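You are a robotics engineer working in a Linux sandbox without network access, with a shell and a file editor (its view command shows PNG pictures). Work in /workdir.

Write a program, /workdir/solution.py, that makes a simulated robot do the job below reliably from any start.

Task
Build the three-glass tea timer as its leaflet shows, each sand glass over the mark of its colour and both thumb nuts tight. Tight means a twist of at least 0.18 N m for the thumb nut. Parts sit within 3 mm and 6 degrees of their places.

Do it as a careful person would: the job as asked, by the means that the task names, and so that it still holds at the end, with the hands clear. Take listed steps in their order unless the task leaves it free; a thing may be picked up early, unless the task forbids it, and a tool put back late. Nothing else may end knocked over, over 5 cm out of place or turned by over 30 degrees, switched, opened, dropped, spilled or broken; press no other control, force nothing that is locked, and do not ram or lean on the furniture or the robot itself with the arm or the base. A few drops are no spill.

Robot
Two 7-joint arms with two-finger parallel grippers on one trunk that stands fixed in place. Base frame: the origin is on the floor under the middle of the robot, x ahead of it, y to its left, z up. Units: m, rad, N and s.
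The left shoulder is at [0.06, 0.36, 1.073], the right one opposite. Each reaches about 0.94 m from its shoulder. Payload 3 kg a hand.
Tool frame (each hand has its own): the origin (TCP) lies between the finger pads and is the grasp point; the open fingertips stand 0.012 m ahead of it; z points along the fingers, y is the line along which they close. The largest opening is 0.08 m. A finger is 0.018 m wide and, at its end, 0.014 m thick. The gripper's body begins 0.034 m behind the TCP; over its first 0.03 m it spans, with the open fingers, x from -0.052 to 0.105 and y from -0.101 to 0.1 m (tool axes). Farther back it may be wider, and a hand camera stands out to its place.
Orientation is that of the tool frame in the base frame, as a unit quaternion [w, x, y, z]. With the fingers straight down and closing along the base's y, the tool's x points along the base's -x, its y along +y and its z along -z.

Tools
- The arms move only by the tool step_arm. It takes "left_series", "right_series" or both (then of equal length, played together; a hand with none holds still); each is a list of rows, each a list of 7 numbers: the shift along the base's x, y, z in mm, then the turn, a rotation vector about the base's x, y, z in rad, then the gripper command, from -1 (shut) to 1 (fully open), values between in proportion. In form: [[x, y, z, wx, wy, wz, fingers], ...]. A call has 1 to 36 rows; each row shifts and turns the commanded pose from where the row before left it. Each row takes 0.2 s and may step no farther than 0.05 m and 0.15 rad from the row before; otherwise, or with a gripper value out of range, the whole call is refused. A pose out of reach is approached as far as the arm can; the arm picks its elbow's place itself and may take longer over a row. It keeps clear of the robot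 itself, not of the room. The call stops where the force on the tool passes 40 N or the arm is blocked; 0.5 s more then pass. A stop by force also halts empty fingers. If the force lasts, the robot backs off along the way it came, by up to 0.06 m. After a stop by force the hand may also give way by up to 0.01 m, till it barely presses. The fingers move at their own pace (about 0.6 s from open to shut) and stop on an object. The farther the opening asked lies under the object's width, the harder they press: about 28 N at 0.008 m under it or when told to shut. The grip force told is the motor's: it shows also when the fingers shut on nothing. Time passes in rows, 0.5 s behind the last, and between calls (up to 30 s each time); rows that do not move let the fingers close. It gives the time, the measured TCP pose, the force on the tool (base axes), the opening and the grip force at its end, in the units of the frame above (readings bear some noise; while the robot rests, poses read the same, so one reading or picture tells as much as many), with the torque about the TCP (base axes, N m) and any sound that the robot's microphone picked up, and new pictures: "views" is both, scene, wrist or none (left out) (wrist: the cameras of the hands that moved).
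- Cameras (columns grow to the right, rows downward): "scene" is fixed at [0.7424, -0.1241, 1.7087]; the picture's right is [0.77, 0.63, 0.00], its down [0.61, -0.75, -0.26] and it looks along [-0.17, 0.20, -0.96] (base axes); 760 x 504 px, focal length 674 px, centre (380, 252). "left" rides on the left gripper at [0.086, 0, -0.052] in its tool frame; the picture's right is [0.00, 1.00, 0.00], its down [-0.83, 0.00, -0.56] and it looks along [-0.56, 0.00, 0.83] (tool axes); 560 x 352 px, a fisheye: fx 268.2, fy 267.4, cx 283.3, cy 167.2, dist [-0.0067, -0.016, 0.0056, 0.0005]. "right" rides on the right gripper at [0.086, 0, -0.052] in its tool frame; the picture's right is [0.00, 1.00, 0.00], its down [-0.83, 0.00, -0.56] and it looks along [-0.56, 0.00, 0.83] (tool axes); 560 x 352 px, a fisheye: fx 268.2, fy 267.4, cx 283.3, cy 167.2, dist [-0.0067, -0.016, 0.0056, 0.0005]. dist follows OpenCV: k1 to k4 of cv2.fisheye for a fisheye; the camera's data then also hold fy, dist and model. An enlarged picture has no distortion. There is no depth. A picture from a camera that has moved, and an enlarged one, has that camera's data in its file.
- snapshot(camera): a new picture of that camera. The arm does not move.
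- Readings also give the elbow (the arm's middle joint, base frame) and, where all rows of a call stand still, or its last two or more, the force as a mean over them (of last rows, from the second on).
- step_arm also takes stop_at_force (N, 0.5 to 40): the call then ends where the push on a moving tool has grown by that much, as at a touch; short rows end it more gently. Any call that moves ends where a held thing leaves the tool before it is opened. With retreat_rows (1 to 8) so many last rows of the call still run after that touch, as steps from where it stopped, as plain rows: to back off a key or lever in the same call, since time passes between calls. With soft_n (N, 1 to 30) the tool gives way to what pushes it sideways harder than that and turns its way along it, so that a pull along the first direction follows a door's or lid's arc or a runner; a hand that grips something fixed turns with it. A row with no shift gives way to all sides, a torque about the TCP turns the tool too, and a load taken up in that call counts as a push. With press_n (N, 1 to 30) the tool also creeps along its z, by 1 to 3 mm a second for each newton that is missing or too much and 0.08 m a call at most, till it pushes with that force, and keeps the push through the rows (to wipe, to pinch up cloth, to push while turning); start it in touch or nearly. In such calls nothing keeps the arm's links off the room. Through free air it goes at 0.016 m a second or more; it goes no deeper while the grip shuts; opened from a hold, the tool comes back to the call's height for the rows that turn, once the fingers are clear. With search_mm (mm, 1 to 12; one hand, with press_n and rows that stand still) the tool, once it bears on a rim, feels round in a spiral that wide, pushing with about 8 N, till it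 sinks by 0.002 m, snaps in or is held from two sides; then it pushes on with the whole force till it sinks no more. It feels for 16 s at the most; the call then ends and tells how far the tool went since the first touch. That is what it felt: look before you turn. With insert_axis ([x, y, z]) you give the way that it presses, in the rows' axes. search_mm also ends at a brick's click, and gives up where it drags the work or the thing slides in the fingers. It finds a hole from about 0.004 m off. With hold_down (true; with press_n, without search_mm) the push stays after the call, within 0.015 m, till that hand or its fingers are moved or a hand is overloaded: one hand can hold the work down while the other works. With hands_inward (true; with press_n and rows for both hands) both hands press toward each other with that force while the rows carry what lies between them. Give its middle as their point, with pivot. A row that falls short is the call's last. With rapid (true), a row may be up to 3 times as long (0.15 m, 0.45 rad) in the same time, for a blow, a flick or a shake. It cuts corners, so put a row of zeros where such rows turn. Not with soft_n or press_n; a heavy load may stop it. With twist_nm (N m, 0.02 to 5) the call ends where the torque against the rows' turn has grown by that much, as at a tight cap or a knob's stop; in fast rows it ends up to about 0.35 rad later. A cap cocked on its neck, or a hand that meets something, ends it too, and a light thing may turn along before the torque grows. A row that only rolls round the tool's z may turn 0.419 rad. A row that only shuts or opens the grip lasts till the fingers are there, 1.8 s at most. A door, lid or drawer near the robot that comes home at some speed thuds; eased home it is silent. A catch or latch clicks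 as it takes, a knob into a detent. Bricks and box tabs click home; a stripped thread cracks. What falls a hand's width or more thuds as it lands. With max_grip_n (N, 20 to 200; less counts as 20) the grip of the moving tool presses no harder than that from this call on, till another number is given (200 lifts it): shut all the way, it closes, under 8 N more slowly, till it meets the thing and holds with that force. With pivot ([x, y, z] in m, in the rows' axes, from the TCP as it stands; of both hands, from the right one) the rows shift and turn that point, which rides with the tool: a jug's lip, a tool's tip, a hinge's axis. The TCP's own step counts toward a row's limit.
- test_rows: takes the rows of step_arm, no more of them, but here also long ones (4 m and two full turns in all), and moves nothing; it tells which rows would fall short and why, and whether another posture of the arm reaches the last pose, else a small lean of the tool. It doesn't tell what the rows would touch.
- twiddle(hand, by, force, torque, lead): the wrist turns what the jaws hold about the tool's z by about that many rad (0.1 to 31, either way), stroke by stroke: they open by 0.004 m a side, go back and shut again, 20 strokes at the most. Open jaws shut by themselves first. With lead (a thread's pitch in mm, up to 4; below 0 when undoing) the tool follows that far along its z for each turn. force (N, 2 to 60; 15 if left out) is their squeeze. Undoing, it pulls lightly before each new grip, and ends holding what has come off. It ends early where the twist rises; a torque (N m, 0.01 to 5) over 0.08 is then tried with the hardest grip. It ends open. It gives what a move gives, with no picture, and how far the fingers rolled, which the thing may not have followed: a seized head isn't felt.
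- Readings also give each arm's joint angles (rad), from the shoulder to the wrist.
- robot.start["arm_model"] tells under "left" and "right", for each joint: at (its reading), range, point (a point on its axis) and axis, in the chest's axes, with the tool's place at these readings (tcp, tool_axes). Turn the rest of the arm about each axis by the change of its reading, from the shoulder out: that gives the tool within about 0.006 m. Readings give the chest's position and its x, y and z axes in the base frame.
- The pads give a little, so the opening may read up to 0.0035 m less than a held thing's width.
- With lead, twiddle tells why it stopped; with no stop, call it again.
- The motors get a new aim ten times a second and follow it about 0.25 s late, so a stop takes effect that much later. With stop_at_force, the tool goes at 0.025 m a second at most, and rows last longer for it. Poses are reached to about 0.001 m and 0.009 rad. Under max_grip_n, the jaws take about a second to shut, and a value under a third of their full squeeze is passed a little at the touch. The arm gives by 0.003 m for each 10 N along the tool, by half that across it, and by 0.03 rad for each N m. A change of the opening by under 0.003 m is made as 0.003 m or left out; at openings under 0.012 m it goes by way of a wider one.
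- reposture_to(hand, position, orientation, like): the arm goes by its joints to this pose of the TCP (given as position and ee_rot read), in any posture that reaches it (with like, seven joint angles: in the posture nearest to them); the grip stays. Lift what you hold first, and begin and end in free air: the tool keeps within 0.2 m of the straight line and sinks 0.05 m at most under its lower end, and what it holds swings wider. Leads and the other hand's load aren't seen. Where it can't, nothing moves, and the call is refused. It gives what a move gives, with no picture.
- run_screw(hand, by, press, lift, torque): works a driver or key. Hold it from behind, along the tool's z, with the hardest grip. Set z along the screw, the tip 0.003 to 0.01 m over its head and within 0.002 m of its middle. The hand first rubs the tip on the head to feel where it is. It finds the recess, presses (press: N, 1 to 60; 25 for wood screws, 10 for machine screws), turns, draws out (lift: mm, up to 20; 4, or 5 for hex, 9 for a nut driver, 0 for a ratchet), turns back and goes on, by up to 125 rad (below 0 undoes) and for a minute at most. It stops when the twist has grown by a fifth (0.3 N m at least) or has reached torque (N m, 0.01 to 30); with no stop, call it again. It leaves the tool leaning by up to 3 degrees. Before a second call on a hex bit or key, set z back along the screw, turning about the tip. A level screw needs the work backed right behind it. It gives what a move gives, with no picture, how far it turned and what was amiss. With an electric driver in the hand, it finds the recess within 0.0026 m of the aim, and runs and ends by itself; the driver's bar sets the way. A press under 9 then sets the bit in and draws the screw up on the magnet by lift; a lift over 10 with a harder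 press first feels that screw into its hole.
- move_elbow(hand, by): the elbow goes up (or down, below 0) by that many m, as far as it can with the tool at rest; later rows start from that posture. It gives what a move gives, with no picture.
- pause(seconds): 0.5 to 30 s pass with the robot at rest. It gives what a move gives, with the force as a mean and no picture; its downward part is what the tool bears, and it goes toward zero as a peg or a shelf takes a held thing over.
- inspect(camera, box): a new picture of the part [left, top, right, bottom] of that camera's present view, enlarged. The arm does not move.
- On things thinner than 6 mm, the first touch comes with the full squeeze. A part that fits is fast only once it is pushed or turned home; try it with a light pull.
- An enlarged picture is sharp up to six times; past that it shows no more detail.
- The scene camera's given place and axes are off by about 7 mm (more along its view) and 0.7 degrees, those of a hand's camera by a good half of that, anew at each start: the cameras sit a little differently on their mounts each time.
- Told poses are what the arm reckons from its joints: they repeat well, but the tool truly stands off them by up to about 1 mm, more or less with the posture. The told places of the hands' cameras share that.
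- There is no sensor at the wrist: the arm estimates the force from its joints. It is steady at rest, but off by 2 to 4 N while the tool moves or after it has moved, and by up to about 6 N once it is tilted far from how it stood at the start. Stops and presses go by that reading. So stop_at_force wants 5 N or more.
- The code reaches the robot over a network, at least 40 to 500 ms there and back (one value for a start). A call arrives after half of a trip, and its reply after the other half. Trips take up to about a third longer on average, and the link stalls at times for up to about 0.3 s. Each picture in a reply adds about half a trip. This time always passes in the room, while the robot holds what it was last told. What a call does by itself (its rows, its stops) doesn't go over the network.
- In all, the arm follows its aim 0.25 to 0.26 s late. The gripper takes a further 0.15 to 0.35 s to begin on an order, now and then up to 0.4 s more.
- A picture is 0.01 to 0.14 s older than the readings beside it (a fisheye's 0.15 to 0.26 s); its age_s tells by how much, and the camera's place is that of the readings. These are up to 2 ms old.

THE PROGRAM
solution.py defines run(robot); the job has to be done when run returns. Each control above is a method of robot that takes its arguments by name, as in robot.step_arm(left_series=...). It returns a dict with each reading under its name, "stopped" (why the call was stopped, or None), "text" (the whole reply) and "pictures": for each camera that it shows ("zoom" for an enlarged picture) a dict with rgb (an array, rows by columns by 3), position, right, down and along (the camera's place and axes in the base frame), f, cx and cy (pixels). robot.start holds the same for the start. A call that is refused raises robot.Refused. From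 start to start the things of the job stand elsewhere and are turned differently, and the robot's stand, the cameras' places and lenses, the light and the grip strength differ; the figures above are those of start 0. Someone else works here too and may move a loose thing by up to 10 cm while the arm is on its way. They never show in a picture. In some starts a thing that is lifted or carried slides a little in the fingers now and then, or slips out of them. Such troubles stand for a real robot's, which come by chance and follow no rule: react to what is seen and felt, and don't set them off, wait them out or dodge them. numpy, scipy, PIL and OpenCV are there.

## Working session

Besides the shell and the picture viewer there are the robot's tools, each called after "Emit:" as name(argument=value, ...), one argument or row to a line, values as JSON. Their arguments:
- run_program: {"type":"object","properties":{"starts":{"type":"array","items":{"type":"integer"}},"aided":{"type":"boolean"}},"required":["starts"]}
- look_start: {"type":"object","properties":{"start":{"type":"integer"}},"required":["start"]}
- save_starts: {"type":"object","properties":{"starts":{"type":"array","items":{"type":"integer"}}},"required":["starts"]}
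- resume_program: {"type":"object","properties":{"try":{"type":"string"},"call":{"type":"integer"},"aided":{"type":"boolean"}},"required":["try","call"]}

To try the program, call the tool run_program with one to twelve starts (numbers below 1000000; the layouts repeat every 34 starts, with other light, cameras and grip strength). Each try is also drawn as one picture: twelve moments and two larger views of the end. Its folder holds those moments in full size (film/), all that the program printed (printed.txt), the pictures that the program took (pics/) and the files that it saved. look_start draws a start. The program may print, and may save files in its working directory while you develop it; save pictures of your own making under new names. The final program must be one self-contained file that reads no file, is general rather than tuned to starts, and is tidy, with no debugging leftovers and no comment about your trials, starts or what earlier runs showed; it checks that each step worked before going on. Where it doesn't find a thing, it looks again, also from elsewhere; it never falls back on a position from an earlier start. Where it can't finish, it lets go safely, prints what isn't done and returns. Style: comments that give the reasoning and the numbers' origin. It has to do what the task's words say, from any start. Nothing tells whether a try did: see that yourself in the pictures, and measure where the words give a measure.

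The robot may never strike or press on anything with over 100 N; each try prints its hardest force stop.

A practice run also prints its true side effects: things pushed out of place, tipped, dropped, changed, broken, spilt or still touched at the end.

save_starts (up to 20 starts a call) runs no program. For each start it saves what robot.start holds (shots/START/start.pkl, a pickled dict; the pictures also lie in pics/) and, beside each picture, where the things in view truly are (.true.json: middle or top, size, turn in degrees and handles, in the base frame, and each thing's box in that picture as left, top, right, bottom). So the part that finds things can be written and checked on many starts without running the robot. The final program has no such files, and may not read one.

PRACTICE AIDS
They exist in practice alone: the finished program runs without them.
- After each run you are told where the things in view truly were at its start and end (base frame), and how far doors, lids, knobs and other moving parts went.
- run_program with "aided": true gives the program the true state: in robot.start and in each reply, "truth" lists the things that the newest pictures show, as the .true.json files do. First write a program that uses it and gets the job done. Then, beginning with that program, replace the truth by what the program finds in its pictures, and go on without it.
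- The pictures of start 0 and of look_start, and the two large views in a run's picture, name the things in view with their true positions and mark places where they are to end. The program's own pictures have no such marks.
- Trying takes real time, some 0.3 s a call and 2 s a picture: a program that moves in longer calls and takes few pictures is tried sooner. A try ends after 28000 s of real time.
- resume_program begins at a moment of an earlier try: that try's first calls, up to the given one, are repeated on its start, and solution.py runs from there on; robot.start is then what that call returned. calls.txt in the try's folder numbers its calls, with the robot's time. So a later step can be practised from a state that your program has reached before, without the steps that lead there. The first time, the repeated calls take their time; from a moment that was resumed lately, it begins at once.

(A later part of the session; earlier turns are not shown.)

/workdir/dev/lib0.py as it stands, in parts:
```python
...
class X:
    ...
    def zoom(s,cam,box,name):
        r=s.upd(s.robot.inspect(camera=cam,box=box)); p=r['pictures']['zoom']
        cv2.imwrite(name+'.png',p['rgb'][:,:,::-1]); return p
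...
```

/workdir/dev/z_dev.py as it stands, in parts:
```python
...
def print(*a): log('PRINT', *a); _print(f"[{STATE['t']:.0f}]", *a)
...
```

Emit:
run_program(
  starts=[2041,2043,2044,2049,2051,2054,2057,2059,2061,2064,2067,2071],
)

```text
start 2041: the program ran to its end; ended at 1154 s after 755 calls; force stops 0; side effects: none; picture: runs/037_start2041/film.png
truly, at the start (base frame, m): timer base middle [0.78, 0.166, 0.793], turned 178.0 degrees; green sand glass middle [0.498, -0.021, 0.787], turned -4.0 degrees; yellow sand glass middle [0.367, -0.012, 0.787], turned -4.0 degrees; red sand glass middle [0.432, -0.016, 0.787], turned -4.0 degrees; timer pillar middle [0.734, 0.037, 0.787], turned -4.0 degrees; timer pillar middle [0.804, 0.032, 0.787], turned -4.0 degrees; timer top bar middle [0.44, 0.169, 0.751], turned 20.0 degrees; thumb nut middle [0.58, -0.016, 0.738], turned -99.0 degrees; thumb nut middle [0.513, 0.086, 0.738], turned 154.0 degrees; leaflet middle [0.62, 0.366, 0.863], turned -7.0 degrees; sand glass rack middle [0.432, -0.016, 0.738], turned -4.0 degrees; ribbed rest middle [0.44, 0.169, 0.738], turned 20.0 degrees; peg board middle [0.769, 0.035, 0.747], turned -4.0 degrees
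truly, at the end (base frame, m): timer base middle [0.645, 0.097, 0.793], turned -97.0 degrees; green sand glass middle [0.65, 0.129, 0.793], turned -41.0 degrees; yellow sand glass middle [0.645, 0.098, 0.793], turned -41.0 degrees; red sand glass middle [0.641, 0.065, 0.793], turned -27.0 degrees; timer pillar middle [0.636, 0.033, 0.793], turned -8.0 degrees; timer pillar middle [0.653, 0.16, 0.793], turned 3.0 degrees; timer top bar middle [0.645, 0.097, 0.843], turned -97.0 degrees; thumb nut middle [0.637, 0.033, 0.856], turned -142.0 degrees; thumb nut middle [0.653, 0.16, 0.856], turned 133.0 degrees
The timer is built; its nuts bore 0.23 and 0.20 N m.

start 2043: the program ran to its end; ended at 1551 s after 943 calls; force stops 1, the hardest at 40 N; side effects: none; picture: runs/037_start2043/film.png
truly, at the start (base frame, m): timer base middle [0.44, 0.155, 0.793], turned 3.0 degrees; green sand glass middle [0.466, -0.075, 0.787], turned -2.0 degrees; yellow sand glass middle [0.334, -0.069, 0.787], turned -2.0 degrees; red sand glass middle [0.4, -0.072, 0.787], turned -2.0 degrees; timer pillar middle [0.726, 0.07, 0.787], turned -18.0 degrees; timer pillar middle [0.793, 0.048, 0.787], turned -18.0 degrees; timer top bar middle [0.344, 0.045, 0.751], turned -22.0 degrees; thumb nut middle [0.405, -0.139, 0.738], turned 33.0 degrees; thumb nut middle [0.626, -0.01, 0.738], turned -174.0 degrees; leaflet middle [0.649, 0.319, 0.863], turned -2.0 degrees; sand glass rack middle [0.4, -0.072, 0.738], turned -2.0 degrees; ribbed rest middle [0.344, 0.045, 0.738], turned -22.0 degrees; peg board middle [0.76, 0.059, 0.747], turned -18.0 degrees
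truly, at the end (base frame, m): timer base middle [0.546, 0.11, 0.793], turned -5.0 degrees; green sand glass middle [0.514, 0.113, 0.793], turned 7.0 degrees; yellow sand glass middle [0.546, 0.11, 0.793], turned -8.0 degrees; red sand glass middle [0.577, 0.106, 0.793], turned 22.0 degrees; timer pillar middle [0.483, 0.115, 0.793], turned -8.0 degrees; timer pillar middle [0.609, 0.104, 0.793], turned -23.0 degrees; timer top bar middle [0.546, 0.11, 0.843], turned -4.0 degrees; thumb nut middle [0.61, 0.104, 0.856], turned 88.0 degrees; thumb nut middle [0.482, 0.115, 0.856], turned 160.0 degrees
The timer is built; its nuts bore 0.19 and 0.23 N m.

start 2044: the program ran to its end; ended at 936 s after 614 calls; force stops 0; side effects: none; picture: runs/037_start2044/film.png
truly, at the start (base frame, m): timer base middle [0.673, 0.046, 0.793], turned 148.0 degrees; green sand glass middle [0.577, -0.077, 0.787], turned 2.0 degrees; yellow sand glass middle [0.445, -0.082, 0.787], turned 2.0 degrees; red sand glass middle [0.511, -0.079, 0.787], turned 2.0 degrees; timer pillar middle [0.816, -0.046, 0.787], turned -22.0 degrees; timer pillar middle [0.881, -0.072, 0.787], turned -22.0 degrees; timer top bar middle [0.434, 0.078, 0.751], turned -25.0 degrees; thumb nut middle [0.635, -0.095, 0.738], turned -98.0 degrees; thumb nut middle [0.7, -0.107, 0.738], turned -44.0 degrees; leaflet middle [0.621, 0.341, 0.863], turned -1.0 degrees; ribbed rest middle [0.434, 0.078, 0.738], turned -25.0 degrees; sand glass rack middle [0.511, -0.079, 0.738], turned 2.0 degrees; peg board middle [0.849, -0.059, 0.747], turned -22.0 degrees
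truly, at the end (base frame, m): timer base middle [0.679, 0.042, 0.793], turned 111.0 degrees; green sand glass middle [0.691, 0.012, 0.793], turned -19.0 degrees; yellow sand glass middle [0.679, 0.042, 0.793], turned -19.0 degrees; red sand glass middle [0.668, 0.071, 0.793], turned -35.0 degrees; timer pillar middle [0.702, -0.018, 0.793], turned -30.0 degrees; timer pillar middle [0.657, 0.102, 0.793], turned -133.0 degrees; timer top bar middle [0.68, 0.042, 0.843], turned -69.0 degrees; thumb nut middle [0.702, -0.018, 0.856], turned -156.0 degrees; thumb nut middle [0.657, 0.102, 0.856], turned -30.0 degrees
The timer is built; its nuts bore 0.25 and 0.25 N m.

start 2049: the program ran to its end; ended at 1169 s after 692 calls; force stops 0; side effects: none; picture: runs/037_start2049/film.png
truly, at the start (base frame, m): timer base middle [0.638, 0.107, 0.793], turned 171.0 degrees; green sand glass middle [0.464, -0.086, 0.787], turned -5.0 degrees; yellow sand glass middle [0.333, -0.074, 0.787], turned -5.0 degrees; red sand glass middle [0.398, -0.08, 0.787], turned -5.0 degrees; timer pillar middle [0.677, -0.02, 0.787], turned 31.0 degrees; timer pillar middle [0.737, 0.017, 0.787], turned 31.0 degrees; timer top bar middle [0.343, 0.067, 0.751], turned -28.0 degrees; thumb nut middle [0.543, -0.075, 0.738], turned 105.0 degrees; thumb nut middle [0.818, -0.044, 0.738], turned 60.0 degrees; leaflet middle [0.541, 0.326, 0.863], turned 5.0 degrees; ribbed rest middle [0.343, 0.067, 0.738], turned -28.0 degrees; sand glass rack middle [0.398, -0.08, 0.738], turned -5.0 degrees; peg board middle [0.707, -0.001, 0.747], turned 31.0 degrees
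truly, at the end (base frame, m): timer base middle [0.631, 0.106, 0.793], turned -72.0 degrees; green sand glass middle [0.621, 0.137, 0.793], turned 131.0 degrees; yellow sand glass middle [0.631, 0.106, 0.793], turned 146.0 degrees; red sand glass middle [0.641, 0.075, 0.793], turned 131.0 degrees; timer pillar middle [0.612, 0.167, 0.793], turned 94.0 degrees; timer pillar middle [0.65, 0.045, 0.793], turned 153.0 degrees; timer top bar middle [0.63, 0.106, 0.843], turned 108.0 degrees; thumb nut middle [0.611, 0.167, 0.856], turned -175.0 degrees; thumb nut middle [0.65, 0.045, 0.856], turned -45.0 degrees; leaflet middle [0.541, 0.326, 0.863], turned 5.0 degrees
The timer is built; its nuts bore 0.23 and 0.23 N m.

start 2051: the program ran to its end; ended at 1717 s after 963 calls; force stops 1, the hardest at 40 N; side effects: none; picture: runs/037_start2051/film.png
truly, at the start (base frame, m): timer base middle [0.64, 0.082, 0.793], turned -154.0 degrees; green sand glass middle [0.458, -0.061, 0.787], turned 6.0 degrees; yellow sand glass middle [0.327, -0.075, 0.787], turned 6.0 degrees; red sand glass middle [0.393, -0.068, 0.787], turned 6.0 degrees; timer pillar middle [0.685, -0.103, 0.787], turned -1.0 degrees; timer pillar middle [0.755, -0.105, 0.787], turned -1.0 degrees; timer top bar middle [0.418, 0.119, 0.751], turned -18.0 degrees; thumb nut middle [0.55, -0.089, 0.738], turned -7.0 degrees; thumb nut middle [0.85, 0.074, 0.738], turned -140.0 degrees; leaflet middle [0.543, 0.293, 0.863], turned 3.0 degrees; peg board middle [0.72, -0.104, 0.747], turned -1.0 degrees; ribbed rest middle [0.418, 0.119, 0.738], turned -18.0 degrees; sand glass rack middle [0.393, -0.068, 0.738], turned 6.0 degrees; small tea syrup bottle middle [0.92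, 0.052, 0.79], turned 0.0 degrees
truly, at the end (base frame, m): timer base middle [0.597, 0.06, 0.793], turned -92.0 degrees; green sand glass middle [0.598, 0.091, 0.793], turned 48.0 degrees; yellow sand glass middle [0.597, 0.06, 0.793], turned 34.0 degrees; red sand glass middle [0.596, 0.028, 0.793], turned 18.0 degrees; timer pillar middle [0.594, -0.004, 0.793], turned 29.0 degrees; timer pillar middle [0.599, 0.123, 0.793], turned 26.0 degrees; timer top bar middle [0.596, 0.06, 0.843], turned -93.0 degrees; thumb nut middle [0.594, -0.004, 0.861], turned -145.0 degrees; thumb nut middle [0.459, -0.058, 0.748], turned -61.0 degrees
Looking again: the nut is not where it was.
Looking again: the fingers met something on their way down to the nut.
Looking again: the fingers met something on their way down to the nut.
Looking again: the nut is not where it was.
Looking again: the nut is not where it was.
Looking again: the fingers met something on their way down to the nut.
Looking again: the fingers met something on their way down to the nut.
Looking again: the nut is not where it was.
Looking again: the nut is not where it was.
Looking again: the fingers met something on their way down to the nut.
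Looking again: the fingers met something on their way down to the nut.
Looking again: the fingers met something on their way down to the nut.
Looking again: the fingers met something on their way down to the nut.
Looking again: the fingers met something on their way down to the nut.
Not done, or not shown to be: fit a nut, tighten a nut (it bore 0.00 N m), tighten a nut (it bore 0.00 N m).

start 2054: the program ran to its end; ended at 1007 s after 650 calls; force stops 0; side effects: none; picture: runs/037_start2054/film.png
truly, at the start (base frame, m): timer base middle [0.734, 0.105, 0.793], turned -30.0 degrees; green sand glass middle [0.576, -0.076, 0.787], turned -4.0 degrees; yellow sand glass middle [0.445, -0.067, 0.787], turned -4.0 degrees; red sand glass middle [0.511, -0.071, 0.787], turned -4.0 degrees; timer pillar middle [0.748, -0.087, 0.787], turned 3.0 degrees; timer pillar middle [0.818, -0.083, 0.787], turned 3.0 degrees; timer top bar middle [0.5, 0.041, 0.751], turned 26.0 degrees; thumb nut middle [0.9, -0.118, 0.738], turned -160.0 degrees; thumb nut middle [0.744, -0.007, 0.738], turned 2.0 degrees; sand glass rack middle [0.511, -0.071, 0.738], turned -4.0 degrees; peg board middle [0.783, -0.085, 0.747], turned 3.0 degrees; leaflet middle [0.707, 0.324, 0.863], turned -5.0 degrees; ribbed rest middle [0.5, 0.041, 0.738], turned 26.0 degrees
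truly, at the end (base frame, m): timer base middle [0.659, 0.071, 0.793], turned -93.0 degrees; green sand glass middle [0.661, 0.103, 0.793], turned 24.0 degrees; yellow sand glass middle [0.66, 0.071, 0.793], turned 54.0 degrees; red sand glass middle [0.658, 0.039, 0.793], turned 39.0 degrees; timer pillar middle [0.657, 0.007, 0.793], turned 13.0 degrees; timer pillar middle [0.663, 0.135, 0.793], turned 15.0 degrees; timer top bar middle [0.66, 0.071, 0.843], turned 87.0 degrees; thumb nut middle [0.656, 0.007, 0.856], turned 81.0 degrees; thumb nut middle [0.662, 0.135, 0.856], turned 78.0 degrees
The timer is built; its nuts bore 0.23 and 0.22 N m.

start 2057: the program ran to its end; ended at 1244 s after 820 calls; force stops 1, the hardest at 40 N; side effects: none; picture: runs/037_start2057/film.png
truly, at the start (base frame, m): timer base middle [0.611, 0.034, 0.793], turned -7.0 degrees; green sand glass middle [0.466, -0.07, 0.787], turned 9.0 degrees; yellow sand glass middle [0.336, -0.092, 0.787], turned 9.0 degrees; red sand glass middle [0.401, -0.081, 0.787], turned 9.0 degrees; timer pillar middle [0.641, -0.052, 0.787], turned -34.0 degrees; timer pillar middle [0.699, -0.091, 0.787], turned -34.0 degrees; timer top bar middle [0.386, 0.057, 0.751], turned -10.0 degrees; thumb nut middle [0.855, -0.016, 0.738], turned -163.0 degrees; thumb nut middle [0.755, 0.149, 0.738], turned -147.0 degrees; leaflet middle [0.66, 0.324, 0.863], turned 5.0 degrees; sand glass rack middle [0.401, -0.081, 0.738], turned 9.0 degrees; peg board middle [0.67, -0.071, 0.747], turned -34.0 degrees; small tea syrup bottle middle [0.92, 0.052, 0.79], turned 0.0 degrees; ribbed rest middle [0.386, 0.057, 0.738], turned -10.0 degrees
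truly, at the end (base frame, m): timer base middle [0.545, 0.096, 0.793], turned 173.0 degrees; green sand glass middle [0.577, 0.092, 0.793], turned -11.0 degrees; yellow sand glass middle [0.545, 0.096, 0.793], turned -12.0 degrees; red sand glass middle [0.513, 0.101, 0.793], turned -27.0 degrees; timer pillar middle [0.609, 0.088, 0.793], turned -7.0 degrees; timer pillar middle [0.482, 0.105, 0.793], turned 2.0 degrees; timer top bar middle [0.546, 0.097, 0.843], turned -7.0 degrees; thumb nut middle [0.482, 0.105, 0.856], turned -6.0 degrees; thumb nut middle [0.609, 0.088, 0.856], turned -131.0 degrees
The timer is built; its nuts bore 0.24 and 0.23 N m.

start 2059: the program ran to its end; ended at 1281 s after 661 calls; force stops 0; side effects: none; picture: runs/037_start2059/film.png
truly, at the start (base frame, m): timer base middle [0.674, 0.089, 0.793], turned -122.0 degrees; green sand glass middle [0.536, -0.085, 0.787], turned -2.0 degrees; yellow sand glass middle [0.404, -0.08, 0.787], turned -2.0 degrees; red sand glass middle [0.47, -0.082, 0.787], turned -2.0 degrees; timer pillar middle [0.781, -0.084, 0.787], turned 3.0 degrees; timer pillar middle [0.851, -0.08, 0.787], turned 3.0 degrees; timer top bar middle [0.453, 0.11, 0.751], turned -18.0 degrees; thumb nut middle [0.843, 0.041, 0.738], turned -33.0 degrees; thumb nut middle [0.718, -0.042, 0.738], turned 62.0 degrees; leaflet middle [0.645, 0.333, 0.863], turned 1.0 degrees; sand glass rack middle [0.47, -0.082, 0.738], turned -2.0 degrees; ribbed rest middle [0.453, 0.11, 0.738], turned -18.0 degrees
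truly, at the end (base frame, m): timer base middle [0.624, -0.025, 0.793], turned -70.0 degrees; green sand glass middle [0.614, 0.004, 0.793], turned 61.0 degrees; yellow sand glass middle [0.624, -0.026, 0.793], turned 48.0 degrees; red sand glass middle [0.635, -0.056, 0.793], turned -70.0 degrees; timer pillar middle [0.646, -0.085, 0.793], turned 10.0 degrees; timer pillar middle [0.602, 0.035, 0.793], turned -8.0 degrees; timer top bar middle [0.624, -0.025, 0.843], turned 110.0 degrees; thumb nut middle [0.602, 0.035, 0.856], turned -110.0 degrees; thumb nut middle [0.646, -0.085, 0.856], turned 144.0 degrees
The timer is built; its nuts bore 0.24 and 0.22 N m.

start 2061: the program ran to its end; ended at 1577 s after 1044 calls; force stops 0; side effects: none; picture: runs/037_start2061/film.png
truly, at the start (base frame, m): timer base middle [0.706, 0.068, 0.793], turned 179.0 degrees; green sand glass middle [0.483, -0.044, 0.787], turned -3.0 degrees; yellow sand glass middle [0.351, -0.037, 0.787], turned -3.0 degrees; red sand glass middle [0.417, -0.04, 0.787], turned -3.0 degrees; timer pillar middle [0.832, 0.037, 0.787], turned 2.0 degrees; timer pillar middle [0.902, 0.04, 0.787], turned 2.0 degrees; timer top bar middle [0.497, 0.095, 0.751], turned 23.0 degrees; thumb nut middle [0.727, -0.016, 0.738], turned -52.0 degrees; thumb nut middle [0.778, -0.052, 0.738], turned -103.0 degrees; leaflet middle [0.576, 0.33, 0.863], turned -10.0 degrees; ribbed rest middle [0.497, 0.095, 0.738], turned 23.0 degrees; sand glass rack middle [0.417, -0.04, 0.738], turned -3.0 degrees
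truly, at the end (base frame, m): timer base middle [0.643, 0.065, 0.793], turned -78.0 degrees; green sand glass middle [0.636, 0.096, 0.793], turned -18.0 degrees; yellow sand glass middle [0.643, 0.064, 0.793], turned 4.0 degrees; red sand glass middle [0.65, 0.033, 0.793], turned -7.0 degrees; timer pillar middle [0.656, 0.003, 0.793], turned 25.0 degrees; timer pillar middle [0.63, 0.127, 0.793], turned -121.0 degrees; timer top bar middle [0.643, 0.065, 0.843], turned -78.0 degrees; thumb nut middle [0.656, 0.002, 0.856], turned -5.0 degrees; thumb nut middle [0.63, 0.128, 0.856], turned -35.0 degrees
The timer is built; its nuts bore 0.20 and 0.22 N m.

start 2064: the program ran to its end; ended at 1953 s after 1146 calls; force stops 5, the hardest at 40 N; side effects: none; picture: runs/037_start2064/film.png
truly, at the start (base frame, m): timer base middle [0.65, -0.017, 0.793], turned 175.0 degrees; green sand glass middle [0.453, -0.092, 0.787], turned -2.0 degrees; yellow sand glass middle [0.321, -0.087, 0.787], turned -2.0 degrees; red sand glass middle [0.387, -0.089, 0.787], turned -2.0 degrees; timer pillar middle [0.744, 0.066, 0.787], turned 21.0 degrees; timer pillar middle [0.809, 0.091, 0.787], turned 21.0 degrees; timer top bar middle [0.332, 0.031, 0.751], turned 6.0 degrees; thumb nut middle [0.575, 0.141, 0.738], turned 58.0 degrees; thumb nut middle [0.64, 0.178, 0.738], turned 17.0 degrees; leaflet middle [0.54, 0.325, 0.863], turned 4.0 degrees; peg board middle [0.777, 0.079, 0.747], turned 21.0 degrees; ribbed rest middle [0.332, 0.031, 0.738], turned 6.0 degrees; sand glass rack middle [0.387, -0.089, 0.738], turned -2.0 degrees; small tea syrup bottle middle [0.92, 0.052, 0.79], turned 0.0 degrees
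truly, at the end (base frame, m): timer base middle [0.664, -0.016, 0.793], turned 107.0 degrees; green sand glass middle [0.674, -0.047, 0.793], turned -46.0 degrees; yellow sand glass middle [0.664, -0.016, 0.793], turned -31.0 degrees; red sand glass middle [0.655, 0.015, 0.793], turned -61.0 degrees; timer pillar middle [0.683, -0.078, 0.793], turned -112.0 degrees; timer pillar middle [0.645, 0.045, 0.793], turned -64.0 degrees; timer top bar middle [0.664, -0.016, 0.843], turned -72.0 degrees; thumb nut middle [0.683, -0.077, 0.856], turned 17.0 degrees; thumb nut middle [0.645, 0.045, 0.856], turned -168.0 degrees; leaflet middle [0.54, 0.325, 0.863], turned 4.0 degrees
Not done, or not shown to be: tighten a nut (it bore 0.12 N m).

start 2067: the program ran to its end; ended at 1602 s after 847 calls; force stops 0; side effects: none; picture: runs/037_start2067/film.png
truly, at the start (base frame, m): timer base middle [0.531, 0.063, 0.793], turned -67.0 degrees; green sand glass middle [0.447, -0.076, 0.787], turned 5.0 degrees; yellow sand glass middle [0.316, -0.089, 0.787], turned 5.0 degrees; red sand glass middle [0.381, -0.082, 0.787], turned 5.0 degrees; timer pillar middle [0.708, -0.078, 0.787], turned -7.0 degrees; timer pillar middle [0.778, -0.087, 0.787], turned -7.0 degrees; timer top bar middle [0.372, 0.0, 0.751], turned -6.0 degrees; thumb nut middle [0.645, 0.065, 0.738], turned -99.0 degrees; thumb nut middle [0.595, -0.08, 0.738], turned -147.0 degrees; leaflet middle [0.589, 0.276, 0.863], turned -1.0 degrees; sand glass rack middle [0.381, -0.082, 0.738], turned 5.0 degrees; ribbed rest middle [0.372, 0.0, 0.738], turned -6.0 degrees; peg board middle [0.743, -0.083, 0.747], turned -7.0 degrees
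truly, at the end (base frame, m): timer base middle [0.532, 0.059, 0.793], turned -129.0 degrees; green sand glass middle [0.553, 0.084, 0.793], turned -18.0 degrees; yellow sand glass middle [0.533, 0.059, 0.793], turned 27.0 degrees; red sand glass middle [0.512, 0.034, 0.793], turned -2.0 degrees; timer pillar middle [0.572, 0.109, 0.793], turned -30.0 degrees; timer pillar middle [0.492, 0.01, 0.793], turned -46.0 degrees; timer top bar middle [0.532, 0.059, 0.843], turned -129.0 degrees; thumb nut middle [0.573, 0.109, 0.856], turned -73.0 degrees; thumb nut middle [0.492, 0.01, 0.856], turned -176.0 degrees
Looking again: the bar is not in the fingers.
Looking again: the nut was not caught.
The timer is built; its nuts bore 0.23 and 0.26 N m.

start 2071: the program ran to its end; ended at 1214 s after 794 calls; force stops 1, the hardest at 40 N; side effects: none; picture: runs/037_start2071/film.png
truly, at the start (base frame, m): timer base middle [0.607, 0.066, 0.793], turned -39.0 degrees; green sand glass middle [0.497, -0.062, 0.787], turned 6.0 degrees; yellow sand glass middle [0.366, -0.077, 0.787], turned 6.0 degrees; red sand glass middle [0.431, -0.07, 0.787], turned 6.0 degrees; timer pillar middle [0.748, -0.097, 0.787], turned 1.0 degrees; timer pillar middle [0.818, -0.096, 0.787], turned 1.0 degrees; timer top bar middle [0.412, 0.042, 0.751], turned -28.0 degrees; thumb nut middle [0.668, -0.068, 0.738], turned -141.0 degrees; thumb nut middle [0.882, -0.097, 0.738], turned 123.0 degrees; leaflet middle [0.552, 0.345, 0.863], turned -14.0 degrees; peg board middle [0.783, -0.097, 0.747], turned 1.0 degrees; sand glass rack middle [0.431, -0.07, 0.738], turned 6.0 degrees
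truly, at the end (base frame, m): timer base middle [0.647, 0.029, 0.793], turned -77.0 degrees; green sand glass middle [0.64, 0.061, 0.793], turned -84.0 degrees; yellow sand glass middle [0.646, 0.029, 0.793], turned -85.0 degrees; red sand glass middle [0.653, -0.002, 0.793], turned -102.0 degrees; timer pillar middle [0.633, 0.091, 0.793], turned -15.0 degrees; timer pillar middle [0.662, -0.033, 0.793], turned -14.0 degrees; timer top bar middle [0.647, 0.029, 0.843], turned -77.0 degrees; thumb nut middle [0.633, 0.091, 0.856], turned -158.0 degrees; thumb nut middle [0.661, -0.033, 0.856], turned -114.0 degrees; leaflet middle [0.552, 0.345, 0.863], turned -14.0 degrees
The timer is built; its nuts bore 0.24 and 0.24 N m.
```

```bash
cd /workdir; ls runs/037_start2051 runs/037_start2051/film; ls runs/037_start2051/pics | wc -l; ls runs/037_start2051/pics | tail -60 | tr '\n' ' '; grep -n -i "stop\|force" runs/037_start2064/calls.txt | head -20 | cut -c1-250; head -5 runs/037_start2064/calls.txt | cut -c1-300
```

```text
runs/037_start2051:
calls.txt
film
film.png
pics
printed.txt
solution.py

runs/037_start2051/film:
00_0s.png
01_48s.png
02_115s.png
03_183s.png
04_260s.png
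05_406s.png
06_570s.png
07_837s.png
08_982s.png
09_1208s.png
10_1417s.png
11_1717s.png
370
853_left.json 853_left.png 856_left.json 856_left.png 859_left.json 859_left.png 863_zoom.json 863_zoom.png 866_zoom.json 866_zoom.png 871_zoom.json 871_zoom.png 876_zoom.json 876_zoom.png 887_left.json 887_left.png 890_left.json 890_left.png 893_left.json 893_left.png 900_right.json 900_right.png 903_right.json 903_right.png 906_right.json 906_right.png 914_zoom.json 914_zoom.png 917_zoom.json 917_zoom.png 922_zoom.json 922_zoom.png 929_zoom.json 929_zoom.png 940_right.json 940_right.png 943_right.json 943_right.png 946_right.json 946_right.png 954_left.json 954_left.png 957_left.json 957_left.png 960_left.json 960_left.png 963_zoom.json 963_zoom.png 966_zoom.json 966_zoom.png 971_zoom.json 971_zoom.png 976_zoom.json 976_zoom.png 987_left.json 987_left.png 990_left.json 990_left.png 993_left.json 993_left.png 1 1.3 s step_arm
2 2.4 s reposture_to
3 4.8 s step_arm
4 7.0 s step_arm
5 8.4 s pause
```

View /workdir/runs/037_start2051/film.png

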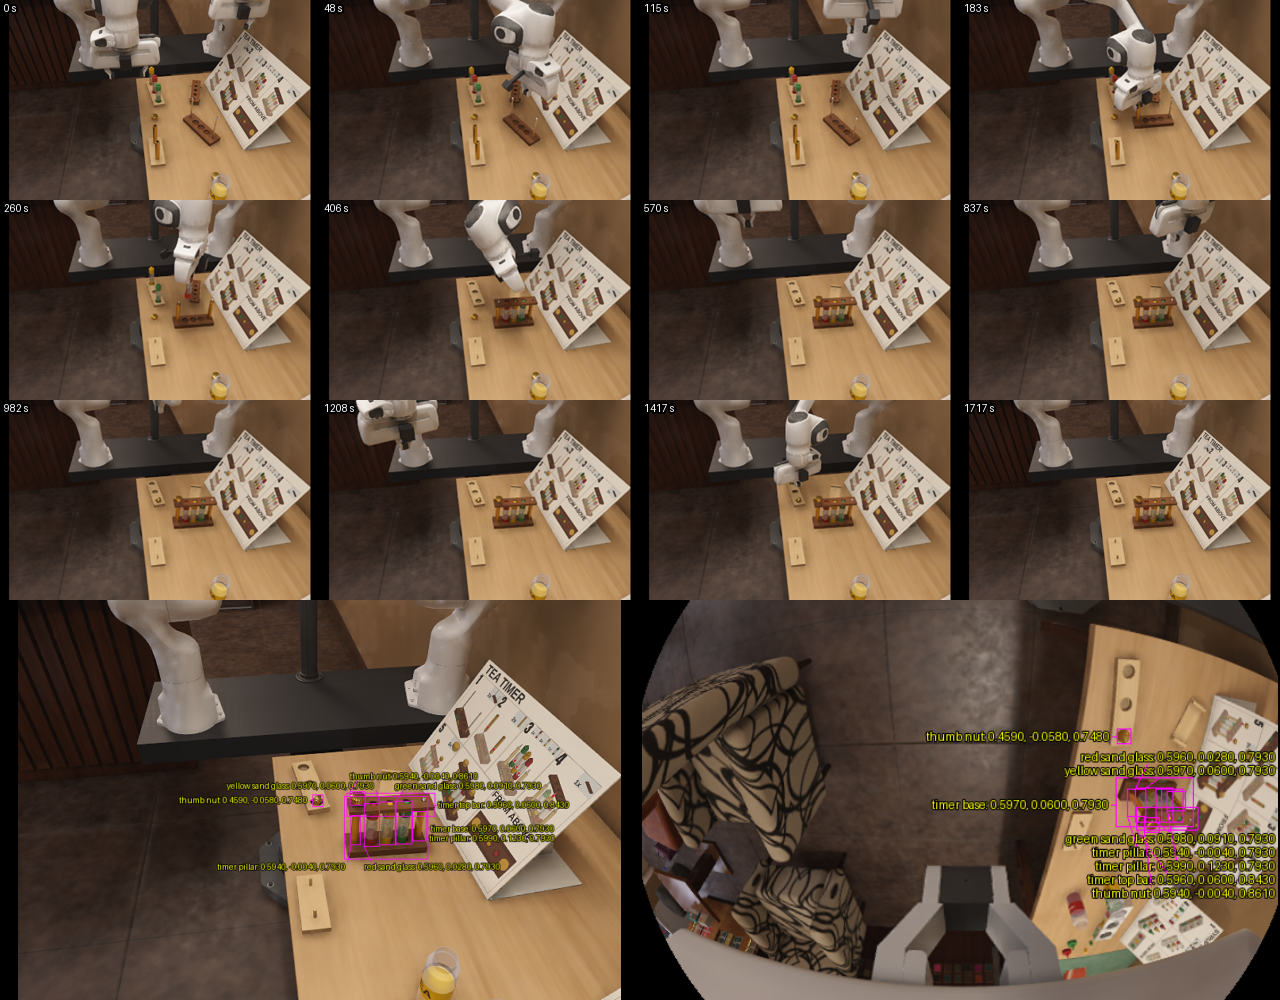

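View /workdir/runs/037_start2064/film.png

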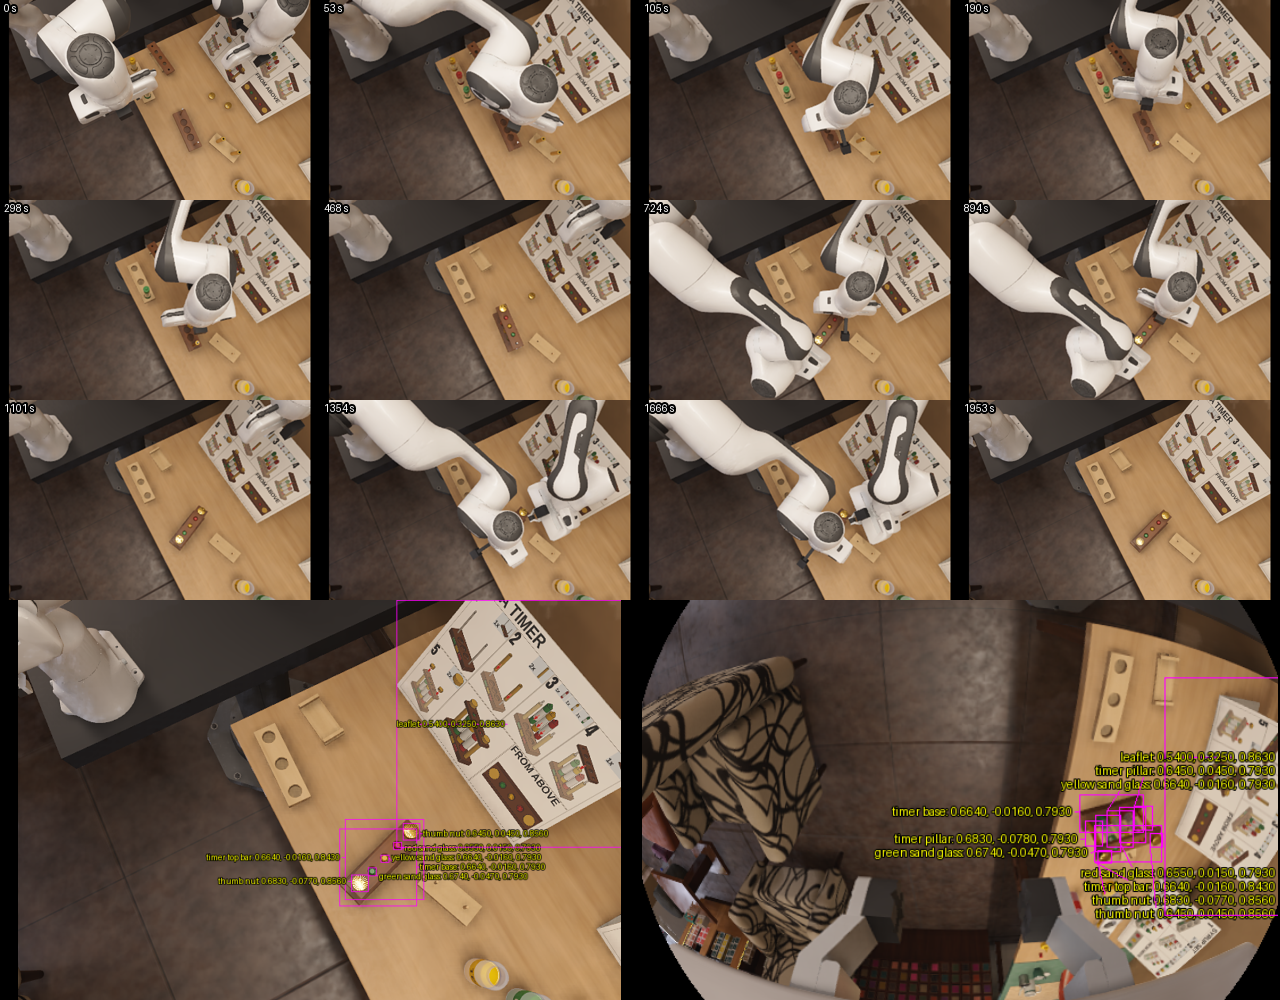

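```bash
cd /workdir; python3 - <<'EOF'
from PIL import Image
import glob
fs=sorted(glob.glob('runs/037_start2051/pics/*zoom.png'),key=lambda f:int(f.split('/')[-1].split('_')[0]))
fs=fs[-12:]
W=Image.new('RGB',(4*380,3*300))
for i,f in enumerate(fs):
    im=Image.open(f); im.thumbnail((380,300)); W.paste(im,(i%4*380,i//4*300))
W.save('tmp/z2051.png'); print(fs)
EOF
grep -n "HANDLING" dev/c_parts.py dev/d_bench.py dev/g_plan.py | head -30; grep -n -A14 "^HANDLING" dev/*.py; grep -n -A42 "^def how_it_rests" dev/f_find.py; grep -n -A14 "def lower\|def holds\|def settle(" dev/b_arm.py
```

```text
['runs/037_start2051/pics/876_zoom.png', 'runs/037_start2051/pics/914_zoom.png', 'runs/037_start2051/pics/917_zoom.png', 'runs/037_start2051/pics/922_zoom.png', 'runs/037_start2051/pics/929_zoom.png', 'runs/037_start2051/pics/963_zoom.png', 'runs/037_start2051/pics/966_zoom.png', 'runs/037_start2051/pics/971_zoom.png', 'runs/037_start2051/pics/976_zoom.png', 'runs/037_start2051/pics/1014_zoom.png', 'runs/037_start2051/pics/1017_zoom.png', 'runs/037_start2051/pics/1022_zoom.png']
dev/d_bench.py:16:HANDLING = {
dev/d_bench.py:50:    return max(HANDLING[part.kind].look, HEIGHTS[part.kind] if part.lies else 0.0)
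dev/d_bench.py:82:        height = HANDLING[seat.kind].rest if height is None else height
dev/g_plan.py:66:    lack = finger_reach(tilt) - min(underside - HANDLING[part.kind].tip, over_table - 0.0015)
dev/g_plan.py:73:    holds = HANDLING[part.kind].holds
dev/g_plan.py:155:            cost = self.pose_cost(bench, arm, pose, HANDLING[part.kind].opening, rise, min(best[0], enough))
dev/g_plan.py:162:        grasp, best = nut.p + HANDLING["nut"].holds[0], Screwing()
dev/g_plan.py:164:        costs = [self.pose_cost(bench, arm, pose, HANDLING["nut"].opening, 0.03) for pose in poses]
dev/g_plan.py:205:                    cost = max(self.pose_cost(rest, arm, pose, HANDLING["bar"].opening, 0.05) for pose in poses)
dev/g_plan.py:225:        best, rest, how = Move(), bench.without(part), HANDLING[part.kind]
dev/d_bench.py:16:HANDLING = {
dev/d_bench.py-17-    # By a rod, just above a fitted pillar.
dev/d_bench.py-18-    "base": Handling(2 * ROD_R, 0.030, ((-ROD_X, 0, 0.123), (ROD_X, 0, 0.123)), 0.0, 0.05),
dev/d_bench.py-19-    # So near its top that the rod's end stays short of the gripper's body.
dev/d_bench.py-20-    "pillar": Handling(2 * PILLAR_R, 0.035, ((0, 0, 0.082), (0, 0, 0.045)), 0.0, 0.05, ROD_TOP, BASE_SIZE[2]),
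dev/d_bench.py-21-    # By a cap, never by the glass.
dev/d_bench.py-22-    "glass": Handling(2 * GLASS_R, 0.040, ((0, 0, 0.090), (0, 0, 0.007)), 0.0, 0.05, BASE_SIZE[2], POCKET_FLOOR),
dev/d_bench.py-23-    # Between or beyond the ribs of its holder.
dev/d_bench.py-24-    "bar": Handling(BAR_SIZE[1], 0.058, tuple((x, 0, 0.005) for x in (0, -0.025, 0.025, -0.068, 0.068)), -0.004, 0.09,
dev/d_bench.py-25-                    ROD_TOP, BAR_TOP - BAR_SIZE[2]),
dev/d_bench.py-26-    "nut": Handling(2 * NUT_R, 0.042, ((0, 0, 0.0155),), 0.002, 0.05, ROD_TOP, BAR_TOP)}
dev/d_bench.py-27-HOVER = ROD_TOP + 0.015     # a held part's underside waits here; a slide in the fingers is less than that
dev/d_bench.py-28-CELL = 0.003
dev/d_bench.py-29-# The part of the room that the arms can get at, as a grid of x and y.
dev/d_bench.py-30-GRID = np.stack(np.meshgrid(0.2 + CELL * np.arange(300), -0.6 + CELL * np.arange(400), indexing="ij"), axis=-1)
232:def how_it_rests(views, part, bench):
233-    """The part as close pictures show it, or None. The survey may have it 15 mm off and any way
234-    round, so a first round finds its place and a second which way it lies."""
235-    others = [*bench.timer, *bench.loose]
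236-    for shift, least in ((9, PERHAPS), (3, SEEN)):
237-        floor = max(part.bottom, bench.table)
238-        guesses = [part, part.settled(bench.table), part.resting(floor, 0, part.yaw)]
239-        if part.kind != "bar":
240-            guesses += [part.turned_over(), part.resting(floor, 180), *(part.resting(floor, 90, yaw) for yaw in range(0, 360, 45))]
241-        fits = [fit(views, [guess], (shift, shift, shift, 10, 10, 12), others) for guess in guesses]
242-        found = [parts[0] for parts, share in fits if share > least and parts[0].bottom > bench.table - 0.003]
243-        if not found:
244-            return None
245-        part = max(found, key=lambda part: evidence(views, part, others))
246-    if abs(wrap(part.lean, 90)) < 5:        # square to the table, for all that the pictures can tell
247-        part = part.settled(bench.table if part.bottom < bench.table + 0.002 else part.bottom)
248-    return replace(part, sure=True)
249-
250-
251-def marks_seen(view, base, side):
252-    """The colours of the marks on that long side of the base, in the order of the pockets, or nothing.
253-    That side may lie in shadow, so the three are only compared with each other."""
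254-    patch = np.array([(x, side * BASE_SIZE[1] / 2, BASE_SIZE[2] / 2 + z) for x in np.linspace(-0.011, 0.011, 23) for z in (-0.002, 0, 0.002)])
255-    points = base.p + (patch + np.outer((-1, 0, 1), [POCKET_X, 0, 0])[:, None]) @ base.R.T
256-    red, green, blue = np.log(np.median(sample(view.rgb, view.pixels(points)), axis=1) + 1).T
257-    greenness, blueness = green - red, blue - (red + green) / 2
258-    order = np.argsort(-greenness)      # green, yellow, red
259-    if np.diff(greenness[order]).max() > -0.12 or np.argmin(blueness) != order[1]:
260-        return ()
261-    return tuple(COLOURS[k] for k in np.argsort(order))
116:    def holds(self, width):
117-        """The pads give by up to 3.5 mm, and a slipping grip reads next to no force."""
118-        return -0.0045 < self["width"] - width < 0.003 and self["grip_force"] > 8
119-
120-    @property
121-    def is_wound(self):
122-        """Each round trip leaves the upper arm turned a little further about its own axis, and in the
123-        end the elbow swings out sideways. In the easy posture that joint is within 0.15 rad of zero."""
124-        return abs(self["joint angles"][2]) > 0.3
125-
126-    def is_at(self, pose):
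127-        """Within a few times what a plain move is told to miss by."""
128-        turn = Rotation.from_matrix(pose.R @ self.orientation.T).magnitude()
129-        return np.linalg.norm(self.position - pose.p) < 0.005 and turn < 0.04
130-
--
203:    def settle(self, pose, point=np.zeros(3)):
204-        """Bring a point of the tool to its place in the pose: friction in the joints leaves
205-        a plain move up to 1 mm off."""
206-        self.take_measured_as_aim()
207-        self.move(pose, step=0.01)
208-        for _ in range(3):
209-            miss = pose.p + pose.R @ point - self.position - self.orientation @ point
210-            if not 0.0003 < np.linalg.norm(miss) < 0.003:
211-                break
212-            self.move(self.aim.shifted(miss))
213-
214:    def lower(self, depth, step=0.005):
215-        """Go down by so much, or to a touch. Gives how much is missing. The force reading jumps
216-        now and then, so a touch counts only once it comes twice at the same height."""
217-        goal, floor, touch = self.aim.shifted(up(-depth)), self.position[2] - depth, np.inf
218-        while self.move(goal, step=step, stop_at_force=6):
219-            if touch - self.position[2] < 0.0015:
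220-                return max(self.position[2] - floor, 0.0)
221-            touch = self.position[2]
222-            self.move(self.aim.shifted(up(0.003)))
223-        return 0.0
224-
225-    def ease_off(self):
226-        """End a downward press: the aim comes up to where the hand is."""
227-        if self.position[2] - self.aim.p[2] > 0.0015:
228-            self.move(self.aim.at_height(self.position[2]), step=0.002)
```

View /workdir/tmp/z2051.png

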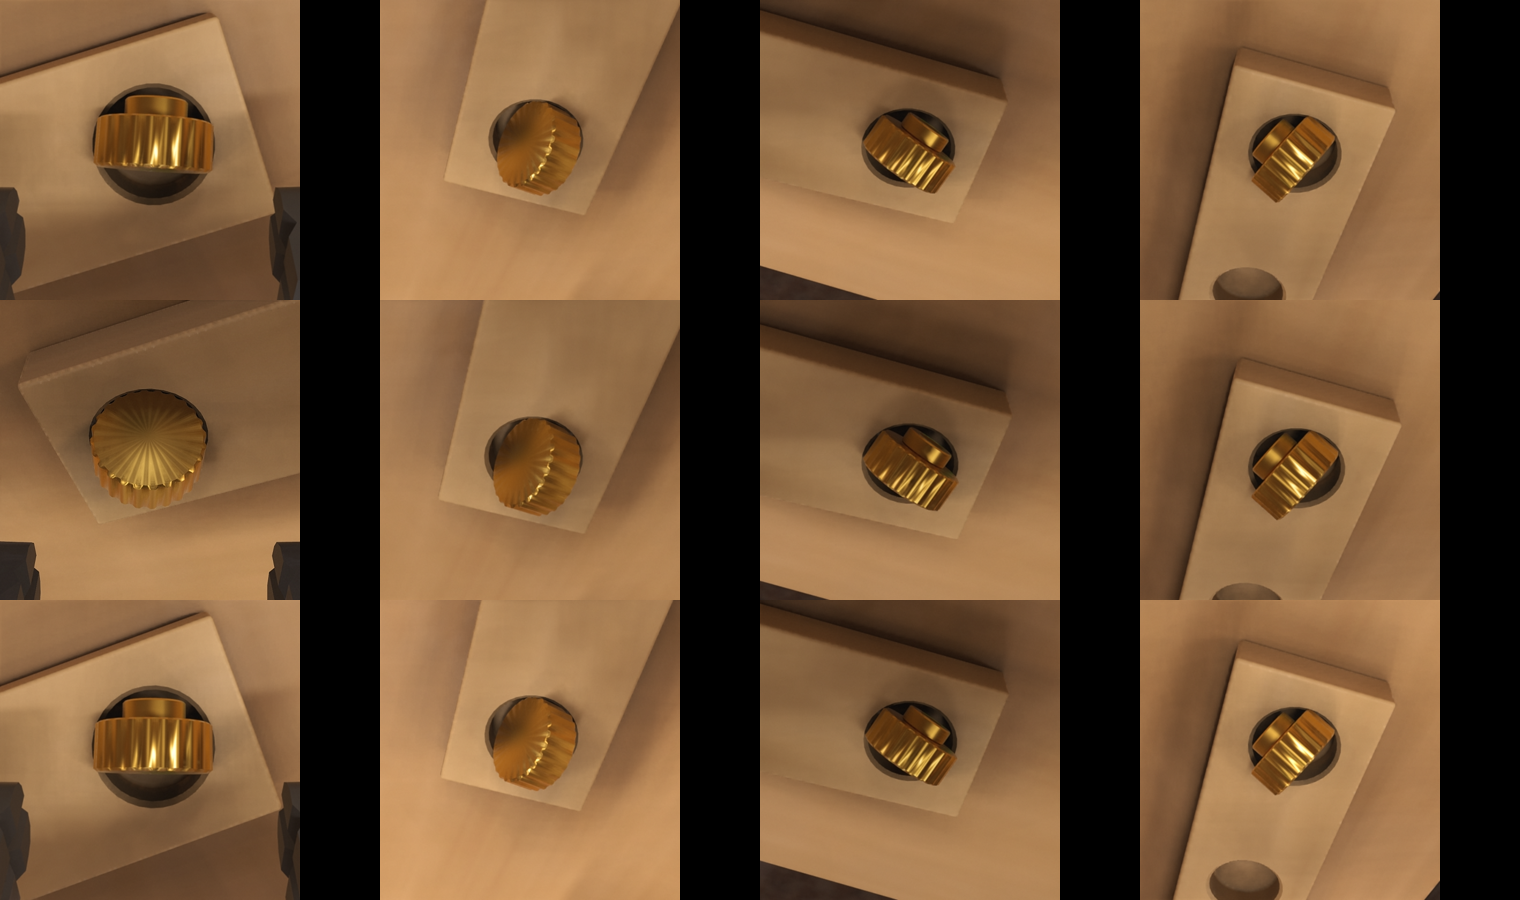

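```bash
cd /workdir; grep -n -A26 "def step(\|def carry(\|def places(\|def grasps\|def pose_cost" dev/g_plan.py | cut -c1-190; grep -n "snags" dev/g_plan.py
```

```text
135:    def pose_cost(self, bench, arm, pose, opening, rise, enough=HOPELESS):
136-        """The cost of working at the pose and going straight up from it."""
137-        ends = pose, pose.shifted(up(rise))
138-        stretches = [arm.stretch(end) for end in ends]
139-        if min(stretches) < LEAST_STRETCH or max(stretches) > FULL_STRETCH:
140-            return HOPELESS
141-        cost = 2 * ramp(max(stretches), EASY_STRETCH, FULL_STRETCH) ** 2 + abs(pose.yaw - arm.own_yaw(pose.p)) / 1500
142-        cost += 3 * sum(other is arm and flat_distance(snag.p, pose.p) < 0.02 and abs(wrap(snag.yaw - pose.yaw, 180)) < 35
143-                        for other, snag in self.snags)
144-        if cost >= enough or arm.crowds_other(pose) or not all(arm.wrist_fits(end) and arm.elbow_fits(end) for end in ends):
145-            return HOPELESS
146-        gap = min(arm.clearance(pose, opening, bench.balls), arm.lowest_point(pose) - bench.table - 0.003)
147-        return cost + 4 * ramp(-gap, -0.007, 0) ** 2 + 0.15 * ramp(-gap, -0.03, -0.007) if gap > 0 else HOPELESS
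148-
149-    def best_pose(self, bench, arm, load, part, rise, enough):
150-        """The cheapest pose that has the load where the part is, and its cost; the bench is without the part."""
151-        best = HOPELESS, None
152-        for pose in poses_for(arm, load, part):
153-            if abs(pose.yaw - arm.own_yaw(pose.p)) / 1500 >= min(best[0], enough):
154-                break
155-            cost = self.pose_cost(bench, arm, pose, HANDLING[part.kind].opening, rise, min(best[0], enough))
156-            if cost < best[0] and pose.p[2] - finger_reach(pose.tilt) > bench.table + 0.001:
157-                best = cost, pose
158-        return best
159-
160-    def screwing(self, bench, arm, nut):
161-        """The best run of yaws for strokes on the nut; the bench is without the timer."""
--
223:    def carry(self, bench, part, targets, seat=None):
224-        """The cheapest way to take the part to one of the targets, which all lean alike."""
225-        best, rest, how = Move(), bench.without(part), HANDLING[part.kind]
226-        holder = next((arm for arm in self.arms if arm.load and part not in bench.things), None)
227-        if holder:
228-            ways = [(0.0, holder, part, holder.load)]
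229-        else:
230-            ways = [(cost + 0.2 * (arm is not self.active), arm, taken, load)
231-                    for cost, taken, load in grips(part, targets[0], bench.table) for arm in self.arms]
232-        for cost, arm, taken, load in sorted(ways, key=lambda way: way[0]):
233-            # From a steeper hand, the camera has the seat behind the fingers; a nut is screwed on straight.
234-            if cost >= best.cost or (seat and abs(upright_tilt(load)) > (3 if seat.kind == "nut" else 45)):
235-                continue
236-            pick_cost, pick = (0.0, None) if holder else self.best_pose(rest, arm, load, taken, lift_of(part), best.cost - cost)
237-            if cost + pick_cost >= best.cost or (pick and arm.clearance(pick, how.opening, as_balls(taken.surface())) < 0.004):
238-                continue
239-            for target in targets:
240-                if seat in NUT_SEATS:
241-                    start = self.screwing(rest.without(rest.base), arm, target)
242-                    place_cost, place, stroke = start.cost, start.first, start.stroke
243-                else:
244-                    rise, stroke = bench.table + HOVER - target.p[2] if seat else how.look, 0.0
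245-                    place_cost, place = self.best_pose(rest, arm, load, target, rise, best.cost - cost - pick_cost)
246-                if cost + pick_cost + place_cost < best.cost:
247-                    best = Move(cost + pick_cost + place_cost, arm, part, load, pick, target, place, seat, stroke)
248-        return best
249-
250:    def places(self, bench, part, count, lean=0):
251-        """Free places for the part on the table: roomy, within easy reach of both arms, not far off."""
252-        rest, grid, options = bench.without(part), grid_at(bench.table, GRID[::4, ::4]), []
253-        long = part.kind in ("base", "bar")
254-        half_width = 0.05 if lean == 90 and part.kind != "nut" else np.abs(part.solids[0].corners[:, 1]).max()
255-        for yaw in range(0, 180, 30) if long else (0,):
256-            points = grid[:, :, None] + np.outer((-ROD_X, 0, ROD_X) if long else (0,), turn_z(yaw)[:, 0])
257-            gap = rest.room_at(points).min(axis=2) - half_width
258-            far = np.max([np.linalg.norm((points - arm.shoulder)[..., :2], axis=3) for arm in self.arms], axis=(0, 3))
259-            score = np.minimum(gap, 0.06) - 0.4 * np.maximum(far - 0.74, 0) - 0.03 * np.linalg.norm((grid - part.p)[..., :2], axis=2)
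260-            options += [(score[cell], yaw, grid[cell]) for cell in zip(*np.nonzero(gap > 0.015))]
261-        chosen = []
262-        for _, yaw, p in sorted(options, key=lambda option: -option[0]):
263-            if len(chosen) < count and all(flat_distance(p, other.p) + 0.001 * abs(wrap(yaw - other.yaw, 180)) > 0.05 for other in chosen):
264-                chosen.append(Part(part.kind, p, turn_z(yaw), part.colour))
265-        return [place.resting(bench.table, lean, yaw) for place in chosen for yaw in range(0, 360, 30)] if lean else chosen
266-
267-    def route(self, bench, part, seat, may_shift=True):
268-        """The moves that get the part into the seat. On the way it may be set down and grasped afresh:
269-        a quarter turn nearer to upright each time, or, once, just as it is in a better place."""
270-        best, extra = [self.carry(bench, part, [bench.on(seat)], seat)], SET_DOWN_COST[part.kind]
271-        lean = 90 * round(part.lean / 90)
272-        if part.kind == "nut":      # half a turn is too much for the hand
273-            righter = [lean - 90 + NUT_TIPS] if lean else []
274-        else:
275-            righter = [0] if lean else []
276-        for new_lean in righter + [lean] * may_shift:
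--
289:    def step(self, bench, held=None):
290-        """The cheapest moves that fill the next seats, starting with the held part if there is one."""
291-        seats, best = bench.next_seats(), [Move(3 * HOPELESS)]
292-        if held:
293-            seats = [seat for seat in bench.empty_seats() if seat.name == held.name]
294-        for part, seat in itertools.product([held] if held else bench.loose, seats):
295-            if part.name == seat.name:
296-                moves = self.route(bench, part, seat)
297-                if len(seats) > 1 and cost_of(moves) < min(cost_of(best), HOPELESS):
298-                    moves += self.step(bench.without(part).plus(part, seat))
299-                best = min(best, moves, key=lambda moves: cost_of(moves) + HOPELESS * (moves[0].arm is None))
300-        return best
301-
302-    def job_cost(self, bench, enough=HOPELESS):
303-        cost, enough = cramp_cost(bench.base), min(enough, HOPELESS)
304-        while bench.empty_seats() and cost < enough:
305-            moves = self.step(bench)
306-            cost += cost_of(moves)
307-            for move in moves if cost < enough else ():
308-                bench = move.done_on(bench)
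309-        for seat in NUT_SEATS:      # a slide of the whole timer seldom costs more than 2.5
310-            cost += min(self.steadied(bench, seat, 2.5).cost, 2.5) if cost < enough else 0.0
311-        return cost
312-
313-    def base_move(self, bench):
314-        """The move of the base that makes the rest of the job easiest, or None if it best stays."""
315-        best, least = None, self.job_cost(bench) - SET_DOWN_COST["base"]
133:        self.snags = []         # arms and poses that didn't work out
143:                        for other, snag in self.snags)
```

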